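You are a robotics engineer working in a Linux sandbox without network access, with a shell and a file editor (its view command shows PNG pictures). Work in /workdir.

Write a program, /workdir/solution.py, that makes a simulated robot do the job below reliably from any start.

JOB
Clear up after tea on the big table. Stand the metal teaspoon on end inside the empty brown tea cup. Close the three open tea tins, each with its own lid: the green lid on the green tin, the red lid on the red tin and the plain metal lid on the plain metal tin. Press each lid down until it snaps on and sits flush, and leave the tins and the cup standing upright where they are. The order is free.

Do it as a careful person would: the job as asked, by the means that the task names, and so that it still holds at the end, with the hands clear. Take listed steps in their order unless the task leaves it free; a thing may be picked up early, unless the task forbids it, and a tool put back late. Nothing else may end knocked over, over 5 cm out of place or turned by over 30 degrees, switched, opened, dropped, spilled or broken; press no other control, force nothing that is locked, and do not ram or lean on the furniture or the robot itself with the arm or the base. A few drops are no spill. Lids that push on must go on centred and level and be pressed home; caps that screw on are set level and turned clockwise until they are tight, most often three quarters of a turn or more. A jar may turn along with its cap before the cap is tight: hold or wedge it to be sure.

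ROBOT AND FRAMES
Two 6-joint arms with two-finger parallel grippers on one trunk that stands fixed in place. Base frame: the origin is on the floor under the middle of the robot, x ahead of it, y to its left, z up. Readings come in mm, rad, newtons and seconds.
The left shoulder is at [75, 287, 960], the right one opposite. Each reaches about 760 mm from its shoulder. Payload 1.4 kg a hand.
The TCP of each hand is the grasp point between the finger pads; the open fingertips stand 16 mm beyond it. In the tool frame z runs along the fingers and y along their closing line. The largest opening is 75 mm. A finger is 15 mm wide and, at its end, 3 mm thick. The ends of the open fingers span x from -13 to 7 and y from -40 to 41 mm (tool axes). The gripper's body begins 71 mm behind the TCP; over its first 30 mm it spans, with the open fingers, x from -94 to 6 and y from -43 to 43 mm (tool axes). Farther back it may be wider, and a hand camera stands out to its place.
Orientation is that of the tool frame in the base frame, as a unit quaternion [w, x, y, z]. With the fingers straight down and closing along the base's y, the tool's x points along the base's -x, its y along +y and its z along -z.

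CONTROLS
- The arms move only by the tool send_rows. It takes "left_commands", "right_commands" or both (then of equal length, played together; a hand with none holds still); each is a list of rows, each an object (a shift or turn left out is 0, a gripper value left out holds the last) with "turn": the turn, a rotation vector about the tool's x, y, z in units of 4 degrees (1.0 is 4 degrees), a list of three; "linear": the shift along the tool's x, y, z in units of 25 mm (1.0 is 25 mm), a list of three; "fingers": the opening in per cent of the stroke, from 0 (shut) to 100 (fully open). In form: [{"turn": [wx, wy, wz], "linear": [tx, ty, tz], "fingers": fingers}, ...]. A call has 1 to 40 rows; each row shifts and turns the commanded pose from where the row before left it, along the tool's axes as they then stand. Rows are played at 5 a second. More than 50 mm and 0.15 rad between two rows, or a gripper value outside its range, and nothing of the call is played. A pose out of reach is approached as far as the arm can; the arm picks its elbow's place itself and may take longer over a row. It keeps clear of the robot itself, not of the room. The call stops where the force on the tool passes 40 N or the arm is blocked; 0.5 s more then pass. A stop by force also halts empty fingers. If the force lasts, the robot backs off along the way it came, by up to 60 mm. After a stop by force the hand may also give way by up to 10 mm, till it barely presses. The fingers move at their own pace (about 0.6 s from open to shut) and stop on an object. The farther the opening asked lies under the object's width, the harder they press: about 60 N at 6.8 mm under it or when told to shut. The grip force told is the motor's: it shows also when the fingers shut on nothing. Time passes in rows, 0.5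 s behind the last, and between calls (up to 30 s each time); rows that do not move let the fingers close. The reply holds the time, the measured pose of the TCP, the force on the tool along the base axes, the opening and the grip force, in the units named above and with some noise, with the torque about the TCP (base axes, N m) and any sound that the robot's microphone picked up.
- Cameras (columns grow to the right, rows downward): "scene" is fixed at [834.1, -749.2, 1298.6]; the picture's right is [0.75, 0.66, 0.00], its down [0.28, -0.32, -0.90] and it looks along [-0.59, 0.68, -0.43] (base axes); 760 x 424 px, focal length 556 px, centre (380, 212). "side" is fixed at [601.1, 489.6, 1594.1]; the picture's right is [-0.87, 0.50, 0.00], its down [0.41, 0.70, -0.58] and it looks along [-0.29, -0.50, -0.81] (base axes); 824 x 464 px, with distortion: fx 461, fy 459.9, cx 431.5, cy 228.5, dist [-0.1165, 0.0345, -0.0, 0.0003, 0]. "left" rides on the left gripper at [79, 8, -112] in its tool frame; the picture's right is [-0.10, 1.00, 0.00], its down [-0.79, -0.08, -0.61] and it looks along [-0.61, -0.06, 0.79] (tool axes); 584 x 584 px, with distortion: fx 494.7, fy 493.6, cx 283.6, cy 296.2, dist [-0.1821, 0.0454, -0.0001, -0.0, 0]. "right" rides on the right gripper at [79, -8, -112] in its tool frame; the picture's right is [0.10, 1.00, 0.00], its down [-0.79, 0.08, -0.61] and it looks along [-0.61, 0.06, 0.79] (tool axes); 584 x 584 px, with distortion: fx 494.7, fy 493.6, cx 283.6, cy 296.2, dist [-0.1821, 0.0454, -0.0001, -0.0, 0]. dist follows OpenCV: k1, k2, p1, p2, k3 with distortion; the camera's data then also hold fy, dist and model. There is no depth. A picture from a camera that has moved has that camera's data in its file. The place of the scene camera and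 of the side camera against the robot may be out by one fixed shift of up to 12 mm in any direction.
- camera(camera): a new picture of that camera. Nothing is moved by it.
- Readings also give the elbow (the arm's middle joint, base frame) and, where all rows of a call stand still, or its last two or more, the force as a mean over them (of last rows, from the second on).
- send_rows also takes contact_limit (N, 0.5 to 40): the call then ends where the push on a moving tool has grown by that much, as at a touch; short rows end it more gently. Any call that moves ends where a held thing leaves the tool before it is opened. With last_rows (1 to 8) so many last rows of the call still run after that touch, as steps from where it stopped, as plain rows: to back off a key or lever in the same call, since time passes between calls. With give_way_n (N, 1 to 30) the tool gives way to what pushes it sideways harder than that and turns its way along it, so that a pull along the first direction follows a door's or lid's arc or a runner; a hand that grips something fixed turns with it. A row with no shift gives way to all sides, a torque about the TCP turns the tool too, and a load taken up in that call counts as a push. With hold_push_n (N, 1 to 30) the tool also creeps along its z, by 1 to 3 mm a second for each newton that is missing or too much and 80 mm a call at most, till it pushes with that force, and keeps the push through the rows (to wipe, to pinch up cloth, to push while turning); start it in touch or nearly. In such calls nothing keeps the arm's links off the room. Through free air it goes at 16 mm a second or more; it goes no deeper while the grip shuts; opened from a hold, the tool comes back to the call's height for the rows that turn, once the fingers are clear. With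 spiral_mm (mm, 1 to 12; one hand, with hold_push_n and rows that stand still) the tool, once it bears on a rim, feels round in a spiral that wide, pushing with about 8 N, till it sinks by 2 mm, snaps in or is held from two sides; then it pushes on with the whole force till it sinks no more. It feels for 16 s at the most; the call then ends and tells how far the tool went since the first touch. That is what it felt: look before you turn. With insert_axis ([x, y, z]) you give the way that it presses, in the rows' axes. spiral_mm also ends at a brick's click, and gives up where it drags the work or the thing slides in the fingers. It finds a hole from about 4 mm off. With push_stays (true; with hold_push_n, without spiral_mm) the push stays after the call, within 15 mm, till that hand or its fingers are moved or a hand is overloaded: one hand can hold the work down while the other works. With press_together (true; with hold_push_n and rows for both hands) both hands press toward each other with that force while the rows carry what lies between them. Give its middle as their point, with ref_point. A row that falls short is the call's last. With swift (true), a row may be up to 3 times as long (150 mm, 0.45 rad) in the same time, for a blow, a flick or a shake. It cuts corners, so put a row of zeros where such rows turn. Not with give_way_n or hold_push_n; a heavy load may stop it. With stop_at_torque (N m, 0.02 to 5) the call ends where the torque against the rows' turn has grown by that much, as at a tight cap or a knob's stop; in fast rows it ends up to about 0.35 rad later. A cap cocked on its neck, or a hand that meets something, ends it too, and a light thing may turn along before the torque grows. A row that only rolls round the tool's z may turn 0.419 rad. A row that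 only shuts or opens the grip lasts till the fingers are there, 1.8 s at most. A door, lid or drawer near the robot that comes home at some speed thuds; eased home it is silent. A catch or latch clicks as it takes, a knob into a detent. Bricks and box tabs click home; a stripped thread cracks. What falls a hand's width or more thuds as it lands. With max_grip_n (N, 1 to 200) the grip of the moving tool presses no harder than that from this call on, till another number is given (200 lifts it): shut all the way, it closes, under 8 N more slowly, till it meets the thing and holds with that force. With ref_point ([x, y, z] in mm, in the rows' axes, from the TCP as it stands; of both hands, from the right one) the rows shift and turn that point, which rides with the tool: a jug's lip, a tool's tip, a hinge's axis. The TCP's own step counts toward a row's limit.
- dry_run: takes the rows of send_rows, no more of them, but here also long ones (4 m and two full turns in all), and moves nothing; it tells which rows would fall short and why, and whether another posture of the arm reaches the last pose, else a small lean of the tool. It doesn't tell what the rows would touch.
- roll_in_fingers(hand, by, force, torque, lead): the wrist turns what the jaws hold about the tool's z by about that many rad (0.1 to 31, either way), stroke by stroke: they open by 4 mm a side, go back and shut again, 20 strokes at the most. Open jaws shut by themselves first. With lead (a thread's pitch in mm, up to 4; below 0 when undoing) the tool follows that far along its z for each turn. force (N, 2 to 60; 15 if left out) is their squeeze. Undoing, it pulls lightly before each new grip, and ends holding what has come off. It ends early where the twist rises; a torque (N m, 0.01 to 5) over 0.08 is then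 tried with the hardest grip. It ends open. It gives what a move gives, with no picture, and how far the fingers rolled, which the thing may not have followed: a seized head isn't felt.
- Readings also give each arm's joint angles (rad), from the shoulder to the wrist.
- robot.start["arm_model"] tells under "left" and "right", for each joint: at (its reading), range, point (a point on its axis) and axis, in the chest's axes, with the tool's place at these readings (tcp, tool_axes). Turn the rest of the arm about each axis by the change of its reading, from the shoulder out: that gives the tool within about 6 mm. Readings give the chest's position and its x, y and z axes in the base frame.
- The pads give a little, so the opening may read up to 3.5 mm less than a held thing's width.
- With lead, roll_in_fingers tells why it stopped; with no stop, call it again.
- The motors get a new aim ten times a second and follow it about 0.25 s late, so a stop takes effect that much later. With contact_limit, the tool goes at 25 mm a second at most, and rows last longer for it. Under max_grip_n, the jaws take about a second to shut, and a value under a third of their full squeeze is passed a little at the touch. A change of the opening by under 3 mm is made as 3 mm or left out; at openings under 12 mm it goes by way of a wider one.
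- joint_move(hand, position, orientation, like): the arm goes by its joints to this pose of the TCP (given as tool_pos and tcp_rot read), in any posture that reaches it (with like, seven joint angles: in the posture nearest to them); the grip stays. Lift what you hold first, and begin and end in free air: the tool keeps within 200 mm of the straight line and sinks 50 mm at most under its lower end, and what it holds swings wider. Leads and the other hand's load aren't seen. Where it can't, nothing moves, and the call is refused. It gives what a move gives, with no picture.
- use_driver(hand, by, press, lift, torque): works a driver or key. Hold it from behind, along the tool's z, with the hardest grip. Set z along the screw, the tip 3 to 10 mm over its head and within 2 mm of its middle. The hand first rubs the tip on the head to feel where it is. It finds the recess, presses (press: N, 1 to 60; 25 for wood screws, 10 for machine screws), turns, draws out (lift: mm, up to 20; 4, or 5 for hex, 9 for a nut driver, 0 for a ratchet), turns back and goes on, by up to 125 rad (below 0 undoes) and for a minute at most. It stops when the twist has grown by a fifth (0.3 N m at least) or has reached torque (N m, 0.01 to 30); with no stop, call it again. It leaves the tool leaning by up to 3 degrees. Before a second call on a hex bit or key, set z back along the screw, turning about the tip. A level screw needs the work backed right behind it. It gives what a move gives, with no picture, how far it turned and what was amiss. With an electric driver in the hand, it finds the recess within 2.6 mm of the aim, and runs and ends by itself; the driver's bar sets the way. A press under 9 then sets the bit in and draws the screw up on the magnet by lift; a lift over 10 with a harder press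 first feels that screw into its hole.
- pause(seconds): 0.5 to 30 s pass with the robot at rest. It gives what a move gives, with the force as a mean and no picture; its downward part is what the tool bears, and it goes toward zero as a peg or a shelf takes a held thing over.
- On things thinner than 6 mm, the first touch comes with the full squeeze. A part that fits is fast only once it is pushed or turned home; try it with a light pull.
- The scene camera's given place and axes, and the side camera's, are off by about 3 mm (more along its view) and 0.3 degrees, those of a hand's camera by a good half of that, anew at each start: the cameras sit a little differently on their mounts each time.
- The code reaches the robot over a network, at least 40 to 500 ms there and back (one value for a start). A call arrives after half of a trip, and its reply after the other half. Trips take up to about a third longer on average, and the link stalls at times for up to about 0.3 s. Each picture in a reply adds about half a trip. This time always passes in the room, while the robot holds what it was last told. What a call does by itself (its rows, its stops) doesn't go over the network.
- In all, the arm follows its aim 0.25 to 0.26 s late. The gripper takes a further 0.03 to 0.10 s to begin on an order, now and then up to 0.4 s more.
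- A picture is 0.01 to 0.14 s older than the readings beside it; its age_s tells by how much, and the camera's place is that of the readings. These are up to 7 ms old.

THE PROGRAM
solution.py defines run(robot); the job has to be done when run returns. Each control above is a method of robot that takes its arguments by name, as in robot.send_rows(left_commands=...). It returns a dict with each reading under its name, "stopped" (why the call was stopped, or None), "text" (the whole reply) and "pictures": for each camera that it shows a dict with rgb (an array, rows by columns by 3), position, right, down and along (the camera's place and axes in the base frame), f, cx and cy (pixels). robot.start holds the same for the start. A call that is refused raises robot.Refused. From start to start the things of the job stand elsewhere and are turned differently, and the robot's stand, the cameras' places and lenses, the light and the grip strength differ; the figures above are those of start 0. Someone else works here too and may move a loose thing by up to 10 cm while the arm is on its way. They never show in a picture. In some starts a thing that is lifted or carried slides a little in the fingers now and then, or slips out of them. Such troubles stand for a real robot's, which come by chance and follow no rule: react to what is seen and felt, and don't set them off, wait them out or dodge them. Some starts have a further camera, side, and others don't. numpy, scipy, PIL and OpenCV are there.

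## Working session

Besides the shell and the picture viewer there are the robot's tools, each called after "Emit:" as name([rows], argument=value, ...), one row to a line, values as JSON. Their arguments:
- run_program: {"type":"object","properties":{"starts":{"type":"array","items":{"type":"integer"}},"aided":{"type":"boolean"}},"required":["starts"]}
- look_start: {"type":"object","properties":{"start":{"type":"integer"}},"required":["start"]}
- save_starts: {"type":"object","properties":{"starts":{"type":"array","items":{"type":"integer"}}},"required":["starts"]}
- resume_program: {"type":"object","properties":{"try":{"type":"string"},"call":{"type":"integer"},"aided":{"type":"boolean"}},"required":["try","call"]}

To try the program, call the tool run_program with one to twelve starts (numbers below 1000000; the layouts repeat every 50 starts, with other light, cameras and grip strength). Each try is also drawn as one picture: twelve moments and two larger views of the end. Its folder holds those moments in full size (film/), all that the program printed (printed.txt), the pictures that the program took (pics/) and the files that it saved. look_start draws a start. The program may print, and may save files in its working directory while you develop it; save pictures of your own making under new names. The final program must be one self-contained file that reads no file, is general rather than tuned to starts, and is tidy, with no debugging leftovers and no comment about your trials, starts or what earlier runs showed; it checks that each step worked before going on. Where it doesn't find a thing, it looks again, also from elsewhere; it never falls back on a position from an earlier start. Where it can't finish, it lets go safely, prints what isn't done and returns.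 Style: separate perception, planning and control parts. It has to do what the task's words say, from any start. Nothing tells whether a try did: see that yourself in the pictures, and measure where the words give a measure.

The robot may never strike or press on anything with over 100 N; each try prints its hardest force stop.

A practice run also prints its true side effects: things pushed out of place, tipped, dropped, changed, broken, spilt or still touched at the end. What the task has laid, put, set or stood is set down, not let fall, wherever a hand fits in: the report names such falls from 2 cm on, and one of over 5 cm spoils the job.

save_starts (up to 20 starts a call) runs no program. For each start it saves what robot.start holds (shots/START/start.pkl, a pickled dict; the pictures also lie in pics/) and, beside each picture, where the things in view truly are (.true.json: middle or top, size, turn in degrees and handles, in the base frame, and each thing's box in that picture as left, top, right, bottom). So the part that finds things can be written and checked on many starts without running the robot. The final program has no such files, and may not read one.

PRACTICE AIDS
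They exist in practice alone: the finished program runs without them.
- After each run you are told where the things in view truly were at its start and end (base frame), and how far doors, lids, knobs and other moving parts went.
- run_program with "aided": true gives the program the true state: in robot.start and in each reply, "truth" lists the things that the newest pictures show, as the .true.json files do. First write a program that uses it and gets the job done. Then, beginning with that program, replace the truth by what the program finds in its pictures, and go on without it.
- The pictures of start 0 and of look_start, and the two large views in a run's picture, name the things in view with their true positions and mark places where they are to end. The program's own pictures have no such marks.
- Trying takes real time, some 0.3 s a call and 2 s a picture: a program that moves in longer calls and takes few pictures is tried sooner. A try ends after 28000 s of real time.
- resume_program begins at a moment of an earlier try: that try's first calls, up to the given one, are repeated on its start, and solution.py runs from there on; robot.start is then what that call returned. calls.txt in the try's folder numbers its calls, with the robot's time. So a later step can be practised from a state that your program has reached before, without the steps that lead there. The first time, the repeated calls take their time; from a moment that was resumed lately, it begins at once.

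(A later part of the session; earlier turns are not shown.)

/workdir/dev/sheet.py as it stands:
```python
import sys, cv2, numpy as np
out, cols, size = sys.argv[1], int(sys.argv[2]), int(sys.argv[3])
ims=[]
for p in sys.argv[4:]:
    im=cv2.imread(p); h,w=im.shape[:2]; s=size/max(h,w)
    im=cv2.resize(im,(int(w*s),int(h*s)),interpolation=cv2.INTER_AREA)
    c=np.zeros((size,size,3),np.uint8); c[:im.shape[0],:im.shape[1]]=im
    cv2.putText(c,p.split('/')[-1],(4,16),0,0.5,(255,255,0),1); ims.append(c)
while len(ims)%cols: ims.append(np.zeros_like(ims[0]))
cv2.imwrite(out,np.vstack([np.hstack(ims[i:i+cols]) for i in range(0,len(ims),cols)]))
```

View /tmp/e1.png

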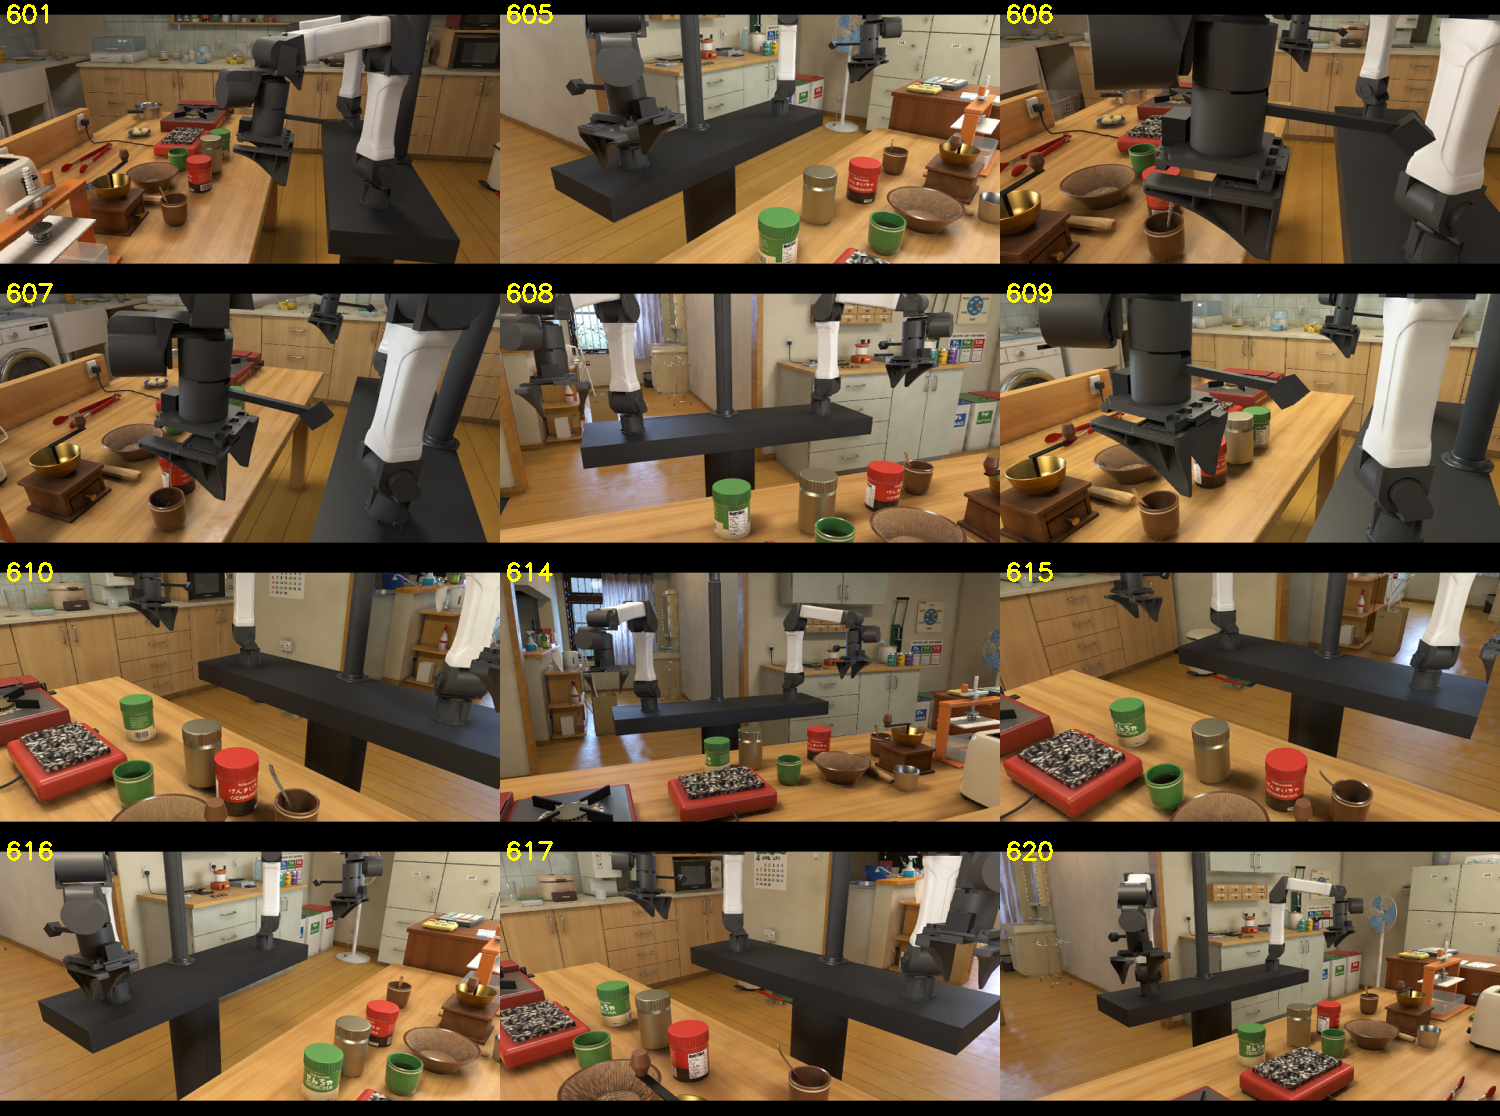

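Emit:
run_program(starts=[607,702,712,713,718,719,721,723,724,725,726,727])

```text
start 607: the program ran to its end; ended at 304 s after 171 calls; force stops 0; side effects: none; picture: runs/054_start607/film.png
truly, at the start (base frame, mm): tea caddy middle [530.0, -171.0, 794.0], turned 139.0 degrees; tea caddy middle [492.0, 238.0, 794.0], turned -80.0 degrees; tea tin middle [552.0, -14.0, 805.0], turned 100.0 degrees; teaspoon middle [387.0, 96.0, 747.0], turned -159.0 degrees; brown tea cup middle [444.0, 352.0, 779.0], turned -123.0 degrees; tea caddy lid middle [400.0, 190.0, 754.0], turned 90.0 degrees; tea caddy lid middle [400.0, -190.0, 754.0], turned 90.0 degrees; tea tin lid middle [390.0, -70.0, 754.0], turned 90.0 degrees; takoyaki griddle switch middle [611.0, -290.0, 770.0], turned to -0.0 degrees (shut 0.0, open 20.0); portable gas stove cartridge lever middle [606.0, -633.0, 785.0], slid to 0.0 (shut 0.0, open 30.0)
truly, at the end (base frame, mm): tea caddy middle [524.0, -171.0, 794.0], turned 138.0 degrees; tea caddy middle [489.0, 238.0, 794.0], turned -76.0 degrees; tea tin middle [550.0, -14.0, 805.0], turned 100.0 degrees; teaspoon middle [458.0, 332.0, 809.0], turned 122.0 degrees; brown tea cup middle [444.0, 352.0, 779.0], turned -123.0 degrees; tea caddy lid middle [489.0, 238.0, 839.0], turned 59.0 degrees; tea caddy lid middle [524.0, -171.0, 839.0], turned 82.0 degrees; portable gas stove cartridge lever middle [606.0, -633.0, 785.0], slid to 0.0 (shut 0.0, open 30.0); takoyaki griddle switch middle [611.0, -290.0, 770.0], turned to -0.0 degrees (shut 0.0, open 20.0)
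truly, parts that move: takoyaki griddle switch turns from 0 (shut) to 20 (open) degrees: -0 at the start, -0 to -0 on the way, -0 at the end; portable gas stove cartridge lever slides from 0 (shut) to 30 (open) mm: 0 at the start, 0 to 0 on the way, 0 at the end; coffee mill crank turns from 0 (shut) to 360 (open) degrees: -0 at the start, -0 to -0 on the way, -0 at the end; coffee mill drawer slides from 0 (shut) to 70 (open) mm: -0 at the start, -0 to -0 on the way, -0 at the end; pickle press plate slides from 0 (shut) to 25 (open) mm: -0 at the start, -0 to -0 on the way, -0 at the end; portable gas stove gas pointer turns from 0 (shut) to 60 (open) degrees: -0 at the start, -0 to -0 on the way, -0 at the end; toaster browning dial turns from 0 (shut) to 250 (open) degrees: 100 at the start, 100 to 100 on the way, 100 at the end; pickle press screw turns from 0 (shut) to 2160 (open) degrees: 0 at the start, 0 to 0 on the way, 0 at the end
all done

start 702: the program ran to its end; ended at 269 s after 151 calls; force stops 0; side effects: none; picture: runs/054_start702/film.png
truly, at the start (base frame, mm): tea caddy middle [450.0, -358.0, 794.0], turned -83.0 degrees; tea caddy middle [498.0, -1.0, 794.0], turned -4.0 degrees; tea tin middle [492.0, -110.0, 805.0], turned 43.0 degrees; teaspoon middle [357.0, -44.0, 747.0], turned -63.0 degrees; brown tea cup middle [369.0, 215.0, 779.0], turned 172.0 degrees; tea tin lid middle [340.0, -170.0, 754.0], turned 90.0 degrees; tea caddy lid middle [350.0, -290.0, 754.0], turned 90.0 degrees; tea caddy lid middle [350.0, 90.0, 754.0], turned 90.0 degrees; takoyaki griddle switch middle [561.0, -390.0, 770.0], turned to -0.0 degrees (shut 0.0, open 20.0); green tea cup middle [600.0, -110.0, 779.0], turned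 90.0 degrees; takoyaki griddle middle [650.0, -320.0, 775.0], turned -90.0 degrees; coffee mill crank middle [640.0, 202.0, 907.0], turned to -0.0 degrees (shut 0.0, open 360.0); sesame mortar middle [630.0, 40.0, 772.0], turned 90.0 degrees; pestle middle [630.0, 146.0, 753.0], turned 91.0 degrees
truly, at the end (base frame, mm): tea caddy middle [447.0, -356.0, 794.0], turned -91.0 degrees; tea caddy middle [495.0, 1.0, 794.0], turned -5.0 degrees; tea tin middle [489.0, -111.0, 805.0], turned 44.0 degrees; teaspoon middle [376.0, 241.0, 812.0], turned -104.0 degrees; brown tea cup middle [369.0, 215.0, 779.0], turned 172.0 degrees; tea caddy lid middle [447.0, -356.0, 839.0], turned 122.0 degrees; kitchen timer middle [400.0, 785.0, 915.0], turned -180.0 degrees; takoyaki griddle switch middle [561.0, -390.0, 770.0], turned to -0.0 degrees (shut 0.0, open 20.0); pickle press screw middle [630.0, 521.0, 980.0], turned to 0.0 degrees (shut 0.0, open 2160.0); kitchen timer start key middle [366.0, 809.0, 930.0], slid to -0.0 (shut 0.0, open 3.0); pickle press spindle middle [630.0, 530.0, 947.0], slid to 0.0 (shut 0.0, open 121.0); kitchen timer seconds key middle [400.0, 809.0, 930.0], slid to -0.0 (shut 0.0, open 3.0); pickle press plate middle [630.0, 530.0, 875.0], slid to -0.0 (shut 0.0, open 25.0); kitchen timer minute key middle [434.0, 809.0, 930.0], slid to -0.0 (shut 0.0, open 3.0); tea tin lid middle [489.0, -111.0, 861.0], turned 89.0 degrees; pickle press middle [630.0, 530.0, 848.0], turned -90.0 degrees
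truly, parts that move: takoyaki griddle switch turns from 0 (shut) to 20 (open) degrees: -0 at the start, -0 to -0 on the way, -0 at the end; coffee mill crank turns from 0 (shut) to 360 (open) degrees: -0 at the start, -0 to -0 on the way, -0 at the end; coffee mill drawer slides from 0 (shut) to 70 (open) mm: -0 at the start, -0 to -0 on the way, -0 at the end; pickle press screw turns from 0 (shut) to 2160 (open) degrees: 0 at the start, 0 to 0 on the way, 0 at the end; pickle press spindle slides from 0 (shut) to 121 (open) mm: 0 at the start, 0 to 0 on the way, 0 at the end; pickle press plate slides from 0 (shut) to 25 (open) mm: -0 at the start, -0 to -0 on the way, -0 at the end; kitchen timer start key slides from 0 (shut) to 3 (open) mm: -0 at the start, -0 to -0 on the way, -0 at the end; kitchen timer seconds key slides from 0 (shut) to 3 (open) mm: -0 at the start, -0 to -0 on the way, -0 at the end
all done

start 712: the program ran to its end; ended at 374 s after 177 calls; force stops 0; side effects: none; picture: runs/054_start712/film.png
truly, at the start (base frame, mm): tea caddy middle [579.0, -144.0, 794.0], turned -143.0 degrees; tea caddy middle [571.0, 159.0, 794.0], turned -34.0 degrees; tea tin middle [535.0, -22.0, 805.0], turned 165.0 degrees; teaspoon middle [430.0, 108.0, 747.0], turned -166.0 degrees; brown tea cup middle [447.0, 285.0, 779.0], turned -96.0 degrees; tea caddy lid middle [450.0, 190.0, 754.0], turned 90.0 degrees; tea tin lid middle [440.0, -70.0, 754.0], turned 90.0 degrees; tea caddy lid middle [450.0, -190.0, 754.0], turned 90.0 degrees
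truly, at the end (base frame, mm): tea caddy middle [575.0, -143.0, 794.0], turned -143.0 degrees; tea caddy middle [569.0, 162.0, 794.0], turned -38.0 degrees; tea tin middle [534.0, -22.0, 805.0], turned 165.0 degrees; teaspoon middle [455.0, 304.0, 806.0], turned -103.0 degrees; brown tea cup middle [447.0, 285.0, 779.0], turned -96.0 degrees; tea caddy lid middle [569.0, 162.0, 839.0], turned 42.0 degrees
truly, parts that move: coffee mill crank turns from 0 (shut) to 360 (open) degrees: -0 at the start, -0 to -0 on the way, -0 at the end; coffee mill drawer slides from 0 (shut) to 70 (open) mm: -0 at the start, -0 to -0 on the way, -0 at the end; pickle press screw turns from 0 (shut) to 2160 (open) degrees: 0 at the start, 0 to 0 on the way, 0 at the end; takoyaki griddle switch turns from 0 (shut) to 20 (open) degrees: -0 at the start, -0 to -0 on the way, -0 at the end; portable gas stove cartridge lever slides from 0 (shut) to 30 (open) mm: 0 at the start, 0 to 0 on the way, 0 at the end; pickle press plate slides from 0 (shut) to 25 (open) mm: -0 at the start, -0 to -0 on the way, -0 at the end
all done

start 713: the program ran to its end; ended at 272 s after 148 calls; force stops 0; side effects: none; picture: runs/054_start713/film.png
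truly, at the start (base frame, mm): tea caddy middle [558.0, -209.0, 794.0], turned -165.0 degrees; tea caddy middle [533.0, 86.0, 794.0], turned 125.0 degrees; tea tin middle [539.0, -72.0, 805.0], turned 98.0 degrees; teaspoon middle [377.0, 14.0, 747.0], turned -5.0 degrees; brown tea cup middle [487.0, 245.0, 779.0], turned -20.0 degrees; tea caddy lid middle [400.0, 140.0, 754.0], turned 90.0 degrees; tea tin lid middle [390.0, -120.0, 754.0], turned 90.0 degrees; tea caddy lid middle [400.0, -240.0, 754.0], turned 90.0 degrees
truly, at the end (base frame, mm): tea caddy middle [555.0, -208.0, 794.0], turned -170.0 degrees; tea caddy middle [525.0, 87.0, 794.0], turned 125.0 degrees; tea tin middle [537.0, -72.0, 805.0], turned 98.0 degrees; teaspoon middle [487.0, 218.0, 812.0], turned 82.0 degrees; brown tea cup middle [487.0, 245.0, 779.0], turned -20.0 degrees; tea caddy lid middle [555.0, -208.0, 839.0], turned 90.0 degrees; takoyaki griddle switch middle [611.0, -340.0, 770.0], turned to -0.0 degrees (shut 0.0, open 20.0); pickle press screw middle [680.0, 571.0, 980.0], turned to 0.0 degrees (shut 0.0, open 2160.0); kitchen timer middle [450.0, 835.0, 915.0], turned -180.0 degrees; pickle press spindle middle [680.0, 580.0, 947.0], slid to 0.0 (shut 0.0, open 121.0); kitchen timer start key middle [416.0, 859.0, 930.0], slid to -0.0 (shut 0.0, open 3.0)
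truly, parts that move: coffee mill crank turns from 0 (shut) to 360 (open) degrees: -0 at the start, -0 to -0 on the way, -0 at the end; coffee mill drawer slides from 0 (shut) to 70 (open) mm: -0 at the start, -0 to -0 on the way, -0 at the end; pickle press screw turns from 0 (shut) to 2160 (open) degrees: 0 at the start, 0 to 0 on the way, 0 at the end; pickle press spindle slides from 0 (shut) to 121 (open) mm: 0 at the start, 0 to 0 on the way, 0 at the end; pickle press plate slides from 0 (shut) to 25 (open) mm: -0 at the start, -0 to -0 on the way, -0 at the end; takoyaki griddle switch turns from 0 (shut) to 20 (open) degrees: -0 at the start, -0 to -0 on the way, -0 at the end; kitchen timer start key slides from 0 (shut) to 3 (open) mm: -0 at the start, -0 to -0 on the way, -0 at the end
all done

start 718: the program ran to its end; ended at 299 s after 155 calls; force stops 0; side effects: none; picture: runs/054_start718/film.png
truly, at the start (base frame, mm): tea caddy middle [504.0, -198.0, 794.0], turned -20.0 degrees; tea caddy middle [523.0, 121.0, 794.0], turned -96.0 degrees; tea tin middle [526.0, -64.0, 805.0], turned -157.0 degrees; teaspoon middle [388.0, -20.0, 747.0], turned 4.0 degrees; brown tea cup middle [522.0, 244.0, 779.0], turned -14.0 degrees; tea caddy lid middle [400.0, 140.0, 754.0], turned 90.0 degrees; tea tin lid middle [390.0, -120.0, 754.0], turned 90.0 degrees; tea caddy lid middle [400.0, -240.0, 754.0], turned 90.0 degrees; coffee mill crank middle [690.0, 253.0, 907.0], turned to -0.0 degrees (shut 0.0, open 360.0); takoyaki griddle switch middle [611.0, -340.0, 770.0], turned to -0.0 degrees (shut 0.0, open 20.0)
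truly, at the end (base frame, mm): tea caddy middle [499.0, -200.0, 794.0], turned -16.0 degrees; tea caddy middle [518.0, 121.0, 794.0], turned -94.0 degrees; tea tin middle [524.0, -66.0, 805.0], turned -157.0 degrees; teaspoon middle [526.0, 220.0, 809.0], turned 101.0 degrees; brown tea cup middle [522.0, 244.0, 779.0], turned -14.0 degrees; tea caddy lid middle [499.0, -200.0, 839.0], turned 91.0 degrees; takoyaki griddle switch middle [611.0, -340.0, 770.0], turned to -0.0 degrees (shut 0.0, open 20.0); pickle press screw middle [680.0, 571.0, 980.0], turned to 0.0 degrees (shut 0.0, open 2160.0); kitchen timer middle [450.0, 835.0, 915.0], turned -180.0 degrees; tea caddy lid middle [518.0, 121.0, 839.0], turned 102.0 degrees; pickle press spindle middle [680.0, 580.0, 947.0], slid to 0.0 (shut 0.0, open 121.0); kitchen timer start key middle [416.0, 859.0, 930.0], slid to -0.0 (shut 0.0, open 3.0)
truly, parts that move: coffee mill crank turns from 0 (shut) to 360 (open) degrees: -0 at the start, -0 to -0 on the way, -0 at the end; takoyaki griddle switch turns from 0 (shut) to 20 (open) degrees: -0 at the start, -0 to -0 on the way, -0 at the end; coffee mill drawer slides from 0 (shut) to 70 (open) mm: -0 at the start, -0 to -0 on the way, -0 at the end; pickle press screw turns from 0 (shut) to 2160 (open) degrees: 0 at the start, 0 to 0 on the way, 0 at the end; pickle press spindle slides from 0 (shut) to 121 (open) mm: 0 at the start, 0 to 0 on the way, 0 at the end; pickle press plate slides from 0 (shut) to 25 (open) mm: -0 at the start, -0 to -0 on the way, -0 at the end; kitchen timer start key slides from 0 (shut) to 3 (open) mm: -0 at the start, -0 to -0 on the way, -0 at the end; portable gas stove gas pointer turns from 0 (shut) to 60 (open) degrees: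 -0 at the start, -0 to -0 on the way, -0 at the end
all done

start 719: the program ran to its end; ended at 419 s after 212 calls; force stops 0; side effects: none; picture: runs/054_start719/film.png
truly, at the start (base frame, mm): tea caddy middle [580.0, -225.0, 794.0], turned 17.0 degrees; tea caddy middle [545.0, 13.0, 794.0], turned 107.0 degrees; tea tin middle [582.0, -101.0, 805.0], turned -135.0 degrees; teaspoon middle [432.0, -34.0, 747.0], turned 91.0 degrees; brown tea cup middle [531.0, 259.0, 779.0], turned 153.0 degrees; tea caddy lid middle [450.0, 90.0, 754.0], turned 90.0 degrees; tea caddy lid middle [450.0, -290.0, 754.0], turned 90.0 degrees; tea tin lid middle [440.0, -170.0, 754.0], turned 90.0 degrees
truly, at the end (base frame, mm): tea caddy middle [576.0, -227.0, 794.0], turned 25.0 degrees; tea caddy middle [529.0, -2.0, 794.0], turned 101.0 degrees; tea tin middle [580.0, -102.0, 805.0], turned -135.0 degrees; teaspoon middle [534.0, 279.0, 804.0], turned -83.0 degrees; brown tea cup middle [531.0, 260.0, 779.0], turned 152.0 degrees; kitchen timer middle [500.0, 785.0, 915.0], turned -180.0 degrees; kitchen timer start key middle [466.0, 809.0, 930.0], slid to -0.0 (shut 0.0, open 3.0); tea caddy lid middle [576.0, -227.0, 839.0], turned 96.0 degrees; kitchen timer seconds key middle [500.0, 809.0, 930.0], slid to -0.0 (shut 0.0, open 3.0)
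truly, parts that move: coffee mill crank turns from 0 (shut) to 360 (open) degrees: -0 at the start, -0 to -0 on the way, -0 at the end; coffee mill drawer slides from 0 (shut) to 70 (open) mm: -0 at the start, -0 to -0 on the way, -0 at the end; pickle press screw turns from 0 (shut) to 2160 (open) degrees: 0 at the start, 0 to 0 on the way, 0 at the end; pickle press spindle slides from 0 (shut) to 121 (open) mm: 0 at the start, 0 to 0 on the way, 0 at the end; pickle press plate slides from 0 (shut) to 25 (open) mm: -0 at the start, -0 to -0 on the way, -0 at the end; kitchen timer start key slides from 0 (shut) to 3 (open) mm: -0 at the start, -0 to -0 on the way, -0 at the end; kitchen timer seconds key slides from 0 (shut) to 3 (open) mm: -0 at the start, -0 to -0 on the way, -0 at the end; takoyaki griddle switch turns from 0 (shut) to 20 (open) degrees: -0 at the start, -0 to -0 on the way, -0 at the end
spoon: the spoon is not where it was
all done

start 721: the program ran to its end; ended at 330 s after 174 calls; force stops 0; side effects: none; picture: runs/054_start721/film.png
truly, at the start (base frame, mm): tea caddy middle [518.0, -296.0, 794.0], turned -28.0 degrees; tea caddy middle [498.0, 92.0, 794.0], turned -108.0 degrees; tea tin middle [535.0, -48.0, 805.0], turned 35.0 degrees; teaspoon middle [374.0, -2.0, 747.0], turned -126.0 degrees; brown tea cup middle [471.0, 264.0, 779.0], turned 68.0 degrees; tea caddy lid middle [400.0, 140.0, 754.0], turned 90.0 degrees; tea tin lid middle [390.0, -120.0, 754.0], turned 90.0 degrees; tea caddy lid middle [400.0, -240.0, 754.0], turned 90.0 degrees
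truly, at the end (base frame, mm): tea caddy middle [517.0, -296.0, 794.0], turned -28.0 degrees; tea caddy middle [493.0, 95.0, 794.0], turned -109.0 degrees; tea tin middle [534.0, -49.0, 805.0], turned 35.0 degrees; teaspoon middle [472.0, 240.0, 809.0], turned 88.0 degrees; brown tea cup middle [471.0, 264.0, 779.0], turned 68.0 degrees; tea caddy lid middle [517.0, -296.0, 839.0], turned 92.0 degrees; takoyaki griddle switch middle [611.0, -340.0, 770.0], turned to -0.0 degrees (shut 0.0, open 20.0); pickle press screw middle [680.0, 571.0, 980.0], turned to 0.0 degrees (shut 0.0, open 2160.0); tea caddy lid middle [493.0, 95.0, 839.0], turned 107.0 degrees; kitchen timer middle [450.0, 835.0, 915.0], turned -180.0 degrees; pickle press spindle middle [680.0, 580.0, 947.0], slid to 0.0 (shut 0.0, open 121.0)
truly, parts that move: coffee mill crank turns from 0 (shut) to 360 (open) degrees: -0 at the start, -0 to -0 on the way, -0 at the end; coffee mill drawer slides from 0 (shut) to 70 (open) mm: -0 at the start, -0 to -0 on the way, -0 at the end; pickle press screw turns from 0 (shut) to 2160 (open) degrees: 0 at the start, 0 to 0 on the way, 0 at the end; pickle press spindle slides from 0 (shut) to 121 (open) mm: 0 at the start, 0 to 0 on the way, 0 at the end; pickle press plate slides from 0 (shut) to 25 (open) mm: -0 at the start, -0 to -0 on the way, -0 at the end; kitchen timer start key slides from 0 (shut) to 3 (open) mm: -0 at the start, -0 to -0 on the way, -0 at the end; takoyaki griddle switch turns from 0 (shut) to 20 (open) degrees: -0 at the start, -0 to -0 on the way, -0 at the end; portable gas stove cartridge lever slides from 0 (shut) to 30 (open) mm: 0 at the start, 0 to 0 on the way, 0 at the end
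all done

start 723: the program ran to its end; ended at 313 s after 170 calls; force stops 0; side effects: none; picture: runs/054_start723/film.png
truly, at the start (base frame, mm): tea caddy middle [526.0, -220.0, 794.0], turned 25.0 degrees; tea caddy middle [530.0, -13.0, 794.0], turned 88.0 degrees; tea tin middle [526.0, -104.0, 805.0], turned -88.0 degrees; teaspoon middle [398.0, -44.0, 747.0], turned 113.0 degrees; brown tea cup middle [501.0, 86.0, 779.0], turned -138.0 degrees; tea caddy lid middle [400.0, 90.0, 754.0], turned 90.0 degrees; tea caddy lid middle [400.0, -290.0, 754.0], turned 90.0 degrees; tea tin lid middle [390.0, -170.0, 754.0], turned 90.0 degrees
truly, at the end (base frame, mm): tea caddy middle [523.0, -218.0, 794.0], turned 20.0 degrees; tea caddy middle [529.0, -11.0, 794.0], turned 82.0 degrees; tea tin middle [525.0, -104.0, 805.0], turned -89.0 degrees; teaspoon middle [502.0, 59.0, 812.0], turned 84.0 degrees; brown tea cup middle [501.0, 86.0, 779.0], turned -138.0 degrees; tea caddy lid middle [523.0, -218.0, 839.0], turned 96.0 degrees; kitchen timer middle [450.0, 785.0, 915.0], turned -180.0 degrees; kitchen timer start key middle [416.0, 809.0, 930.0], slid to -0.0 (shut 0.0, open 3.0); kitchen timer seconds key middle [450.0, 809.0, 930.0], slid to -0.0 (shut 0.0, open 3.0); takoyaki griddle switch middle [611.0, -390.0, 770.0], turned to -0.0 degrees (shut 0.0, open 20.0); pickle press screw middle [680.0, 521.0, 980.0], turned to 0.0 degrees (shut 0.0, open 2160.0); pickle press spindle middle [680.0, 530.0, 947.0], slid to 0.0 (shut 0.0, open 121.0); kitchen timer minute key middle [484.0, 809.0, 930.0], slid to -0.0 (shut 0.0, open 3.0); pickle press plate middle [680.0, 530.0, 875.0], slid to -0.0 (shut 0.0, open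 25.0)
truly, parts that move: takoyaki griddle switch turns from 0 (shut) to 20 (open) degrees: -0 at the start, -0 to -0 on the way, -0 at the end; coffee mill crank turns from 0 (shut) to 360 (open) degrees: -0 at the start, -0 to -0 on the way, -0 at the end; coffee mill drawer slides from 0 (shut) to 70 (open) mm: -0 at the start, -0 to -0 on the way, -0 at the end; pickle press screw turns from 0 (shut) to 2160 (open) degrees: 0 at the start, 0 to 0 on the way, 0 at the end; pickle press spindle slides from 0 (shut) to 121 (open) mm: 0 at the start, 0 to 0 on the way, 0 at the end; pickle press plate slides from 0 (shut) to 25 (open) mm: -0 at the start, -0 to -0 on the way, -0 at the end; kitchen timer start key slides from 0 (shut) to 3 (open) mm: -0 at the start, -0 to -0 on the way, -0 at the end; kitchen timer seconds key slides from 0 (shut) to 3 (open) mm: -0 at the start, -0 to -0 on the way, -0 at the end
all done

start 724: the program ran to its end; ended at 285 s after 159 calls; force stops 0; side effects: none; picture: runs/054_start724/film.png
truly, at the start (base frame, mm): tea caddy middle [526.0, -185.0, 794.0], turned 125.0 degrees; tea caddy middle [499.0, 168.0, 794.0], turned 160.0 degrees; tea tin middle [523.0, -23.0, 805.0], turned 80.0 degrees; teaspoon middle [392.0, 37.0, 747.0], turned 21.0 degrees; brown tea cup middle [505.0, 307.0, 779.0], turned -117.0 degrees; tea caddy lid middle [400.0, 190.0, 754.0], turned 90.0 degrees; tea tin lid middle [390.0, -70.0, 754.0], turned 90.0 degrees; tea caddy lid middle [400.0, -190.0, 754.0], turned 90.0 degrees; portable gas stove cartridge lever middle [606.0, -633.0, 785.0], slid to 0.0 (shut 0.0, open 30.0); takoyaki griddle switch middle [611.0, -290.0, 770.0], turned to -0.0 degrees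 (shut 0.0, open 20.0)
truly, at the end (base frame, mm): tea caddy middle [519.0, -187.0, 794.0], turned 122.0 degrees; tea caddy middle [498.0, 168.0, 794.0], turned 160.0 degrees; tea tin middle [522.0, -24.0, 805.0], turned 81.0 degrees; teaspoon middle [510.0, 281.0, 811.0], turned 102.0 degrees; brown tea cup middle [505.0, 307.0, 779.0], turned -117.0 degrees; tea caddy lid middle [498.0, 168.0, 839.0], turned 99.0 degrees; tea caddy lid middle [519.0, -187.0, 839.0], turned 84.0 degrees; portable gas stove cartridge lever middle [606.0, -633.0, 785.0], slid to 0.0 (shut 0.0, open 30.0)
truly, parts that move: portable gas stove cartridge lever slides from 0 (shut) to 30 (open) mm: 0 at the start, 0 to 0 on the way, 0 at the end; takoyaki griddle switch turns from 0 (shut) to 20 (open) degrees: -0 at the start, -0 to -0 on the way, -0 at the end; coffee mill crank turns from 0 (shut) to 360 (open) degrees: -0 at the start, -0 to -0 on the way, -0 at the end; coffee mill drawer slides from 0 (shut) to 70 (open) mm: -0 at the start, -0 to -0 on the way, -0 at the end; portable gas stove gas pointer turns from 0 (shut) to 60 (open) degrees: -0 at the start, -0 to -0 on the way, -0 at the end; pickle press screw turns from 0 (shut) to 2160 (open) degrees: 0 at the start, 0 to 0 on the way, 0 at the end; pickle press spindle slides from 0 (shut) to 121 (open) mm: 0 at the start, 0 to 0 on the way, 0 at the end; pickle press plate slides from 0 (shut) to 25 (open) mm: -0 at the start, -0 to -0 on the way, -0 at the end
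all done

start 725: the program ran to its end; ended at 330 s after 164 calls; force stops 0; side effects: none; picture: runs/054_start725/film.png
truly, at the start (base frame, mm): tea caddy middle [542.0, -245.0, 794.0], turned 144.0 degrees; tea caddy middle [520.0, 47.0, 794.0], turned 90.0 degrees; tea tin middle [485.0, -50.0, 805.0], turned -170.0 degrees; teaspoon middle [371.0, 19.0, 747.0], turned 115.0 degrees; brown tea cup middle [527.0, 357.0, 779.0], turned 103.0 degrees; tea caddy lid middle [400.0, 140.0, 754.0], turned 90.0 degrees; tea tin lid middle [390.0, -120.0, 754.0], turned 90.0 degrees; tea caddy lid middle [400.0, -240.0, 754.0], turned 90.0 degrees
truly, at the end (base frame, mm): tea caddy middle [540.0, -245.0, 794.0], turned 135.0 degrees; tea caddy middle [519.0, 49.0, 794.0], turned 85.0 degrees; tea tin middle [483.0, -51.0, 805.0], turned -170.0 degrees; teaspoon middle [530.0, 383.0, 811.0], turned -88.0 degrees; brown tea cup middle [527.0, 357.0, 779.0], turned 103.0 degrees; tea caddy lid middle [540.0, -245.0, 839.0], turned 85.0 degrees; takoyaki griddle switch middle [611.0, -340.0, 770.0], turned to -0.0 degrees (shut 0.0, open 20.0); pickle press screw middle [680.0, 571.0, 980.0], turned to 0.0 degrees (shut 0.0, open 2160.0); kitchen timer middle [450.0, 835.0, 915.0], turned -180.0 degrees; pickle press spindle middle [680.0, 580.0, 947.0], slid to 0.0 (shut 0.0, open 121.0); kitchen timer start key middle [416.0, 859.0, 930.0], slid to -0.0 (shut 0.0, open 3.0)
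truly, parts that move: coffee mill crank turns from 0 (shut) to 360 (open) degrees: -0 at the start, -0 to -0 on the way, -0 at the end; coffee mill drawer slides from 0 (shut) to 70 (open) mm: -0 at the start, -0 to -0 on the way, -0 at the end; pickle press screw turns from 0 (shut) to 2160 (open) degrees: 0 at the start, 0 to 0 on the way, 0 at the end; pickle press spindle slides from 0 (shut) to 121 (open) mm: 0 at the start, 0 to 0 on the way, 0 at the end; pickle press plate slides from 0 (shut) to 25 (open) mm: -0 at the start, -0 to -0 on the way, -0 at the end; kitchen timer start key slides from 0 (shut) to 3 (open) mm: -0 at the start, -0 to -0 on the way, -0 at the end; takoyaki griddle switch turns from 0 (shut) to 20 (open) degrees: -0 at the start, -0 to -0 on the way, -0 at the end
all done

start 726: the program ran to its end; ended at 292 s after 153 calls; force stops 0; side effects: none; picture: runs/054_start726/film.png
truly, at the start (base frame, mm): tea caddy middle [533.0, -329.0, 794.0], turned -150.0 degrees; tea caddy middle [529.0, 30.0, 794.0], turned 15.0 degrees; tea tin middle [531.0, -122.0, 805.0], turned 100.0 degrees; teaspoon middle [395.0, 2.0, 747.0], turned 21.0 degrees; brown tea cup middle [570.0, 282.0, 779.0], turned -156.0 degrees; tea caddy lid middle [400.0, 90.0, 754.0], turned 90.0 degrees; tea caddy lid middle [400.0, -290.0, 754.0], turned 90.0 degrees; tea tin lid middle [390.0, -170.0, 754.0], turned 90.0 degrees
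truly, at the end (base frame, mm): tea caddy middle [530.0, -328.0, 794.0], turned -152.0 degrees; tea caddy middle [526.0, 33.0, 794.0], turned 15.0 degrees; tea tin middle [528.0, -123.0, 805.0], turned 99.0 degrees; teaspoon middle [573.0, 307.0, 810.0], turned -105.0 degrees; brown tea cup middle [570.0, 282.0, 779.0], turned -156.0 degrees; tea caddy lid middle [530.0, -328.0, 839.0], turned 85.0 degrees; kitchen timer middle [450.0, 785.0, 915.0], turned -180.0 degrees; takoyaki griddle switch middle [611.0, -390.0, 770.0], turned to -0.0 degrees (shut 0.0, open 20.0); pickle press screw middle [680.0, 521.0, 980.0], turned to 0.0 degrees (shut 0.0, open 2160.0); kitchen timer minute key middle [484.0, 809.0, 930.0], slid to -0.0 (shut 0.0, open 3.0); pickle press spindle middle [680.0, 530.0, 947.0], slid to 0.0 (shut 0.0, open 121.0); tea tin lid middle [528.0, -123.0, 861.0], turned 89.0 degrees; pickle press plate middle [680.0, 530.0, 875.0], slid to -0.0 (shut 0.0, open 25.0)
truly, parts that move: takoyaki griddle switch turns from 0 (shut) to 20 (open) degrees: -0 at the start, -0 to -0 on the way, -0 at the end; coffee mill crank turns from 0 (shut) to 360 (open) degrees: -0 at the start, -0 to -0 on the way, -0 at the end; coffee mill drawer slides from 0 (shut) to 70 (open) mm: -0 at the start, -0 to -0 on the way, -0 at the end; pickle press screw turns from 0 (shut) to 2160 (open) degrees: 0 at the start, 0 to 0 on the way, 0 at the end; pickle press spindle slides from 0 (shut) to 121 (open) mm: 0 at the start, 0 to 0 on the way, 0 at the end; pickle press plate slides from 0 (shut) to 25 (open) mm: -0 at the start, -0 to -0 on the way, -0 at the end; kitchen timer minute key slides from 0 (shut) to 3 (open) mm: -0 at the start, -0 to -0 on the way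, -0 at the end; portable gas stove cartridge lever slides from 0 (shut) to 30 (open) mm: 0 at the start, 0 to 0 on the way, 0 at the end
all done

start 727: the program ran to its end; ended at 281 s after 154 calls; force stops 0; side effects: none; picture: runs/054_start727/film.png
truly, at the start (base frame, mm): tea caddy middle [559.0, -251.0, 794.0], turned 86.0 degrees; tea caddy middle [519.0, 69.0, 794.0], turned 10.0 degrees; tea tin middle [520.0, -85.0, 805.0], turned -53.0 degrees; teaspoon middle [406.0, -47.0, 747.0], turned -58.0 degrees; brown tea cup middle [509.0, 299.0, 779.0], turned -159.0 degrees; tea caddy lid middle [400.0, 90.0, 754.0], turned 90.0 degrees; tea caddy lid middle [400.0, -290.0, 754.0], turned 90.0 degrees; tea tin lid middle [390.0, -170.0, 754.0], turned 90.0 degrees
truly, at the end (base frame, mm): tea caddy middle [557.0, -249.0, 794.0], turned 79.0 degrees; tea caddy middle [516.0, 69.0, 794.0], turned 16.0 degrees; tea tin middle [519.0, -87.0, 805.0], turned -52.0 degrees; teaspoon middle [511.0, 276.0, 808.0], turned 107.0 degrees; brown tea cup middle [509.0, 299.0, 779.0], turned -159.0 degrees; tea caddy lid middle [557.0, -249.0, 839.0], turned 94.0 degrees; kitchen timer middle [450.0, 785.0, 915.0], turned -180.0 degrees; kitchen timer start key middle [416.0, 809.0, 930.0], slid to -0.0 (shut 0.0, open 3.0); kitchen timer seconds key middle [450.0, 809.0, 930.0], slid to -0.0 (shut 0.0, open 3.0); takoyaki griddle switch middle [611.0, -390.0, 770.0], turned to -0.0 degrees (shut 0.0, open 20.0); pickle press screw middle [680.0, 521.0, 980.0], turned to 0.0 degrees (shut 0.0, open 2160.0); kitchen timer minute key middle [484.0, 809.0, 930.0], slid to -0.0 (shut 0.0, open 3.0); pickle press spindle middle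 [680.0, 530.0, 947.0], slid to 0.0 (shut 0.0, open 121.0)
truly, parts that move: takoyaki griddle switch turns from 0 (shut) to 20 (open) degrees: -0 at the start, -0 to -0 on the way, -0 at the end; coffee mill crank turns from 0 (shut) to 360 (open) degrees: -0 at the start, -0 to -0 on the way, -0 at the end; coffee mill drawer slides from 0 (shut) to 70 (open) mm: -0 at the start, -0 to -0 on the way, -0 at the end; pickle press screw turns from 0 (shut) to 2160 (open) degrees: 0 at the start, 0 to 0 on the way, 0 at the end; pickle press spindle slides from 0 (shut) to 121 (open) mm: 0 at the start, 0 to 0 on the way, 0 at the end; pickle press plate slides from 0 (shut) to 25 (open) mm: -0 at the start, -0 to -0 on the way, -0 at the end; kitchen timer start key slides from 0 (shut) to 3 (open) mm: -0 at the start, -0 to -0 on the way, -0 at the end; kitchen timer seconds key slides from 0 (shut) to 3 (open) mm: -0 at the start, -0 to -0 on the way, -0 at the end
all done
```

```bash
cd /workdir && cat > dev/ends12.py <<'E'
import glob,cv2,numpy as np,sys
ims=[]
for r in sorted(glob.glob('runs/%s_start*'%sys.argv[1])):
    im=cv2.imread(sorted(glob.glob(r+'/film/*.png'))[-1]); im=cv2.resize(im,(500,279),interpolation=cv2.INTER_AREA)
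    cv2.putText(im,r.split('start')[-1],(5,22),0,0.8,(0,255,255),2); ims.append(im)
while len(ims)%3: ims.append(ims[0]*0)
cv2.imwrite('/tmp/e1.png',np.vstack([np.hstack(ims[i:i+3]) for i in range(0,len(ims),3)]))
E
python dev/ends12.py 054; ls runs/054_start719/pics/*.png | sed 's/.*\///' | tr '\n' ' '; python dev/sheet.py /tmp/s1.png 5 290 $(ls runs/054_start719/pics/*.png | tail -20)
```

```text
000_left.png 000_right.png 000_scene.png 000_side.png 007_left.png 009_left.png 012_left.png 014_left.png 019_right.png 022_right.png 024_right.png 027_right.png 030_right.png 034_right.png 039_right.png 044_right.png 047_right.png 067_right.png 070_right.png 074_right.png 082_right.png 087_right.png 092_right.png 111_right.png 115_left.png 118_left.png 124_left.png 129_left.png 131_left.png 148_left.png 152_right.png 156_right.png 180_left.png 182_left.png 183_scene.png 186_left.png 193_left.png 196_right.png 200_right.png 221_left.png 223_left.png 224_scene.png 227_left.png 238_scene.png 247_left.png 
```

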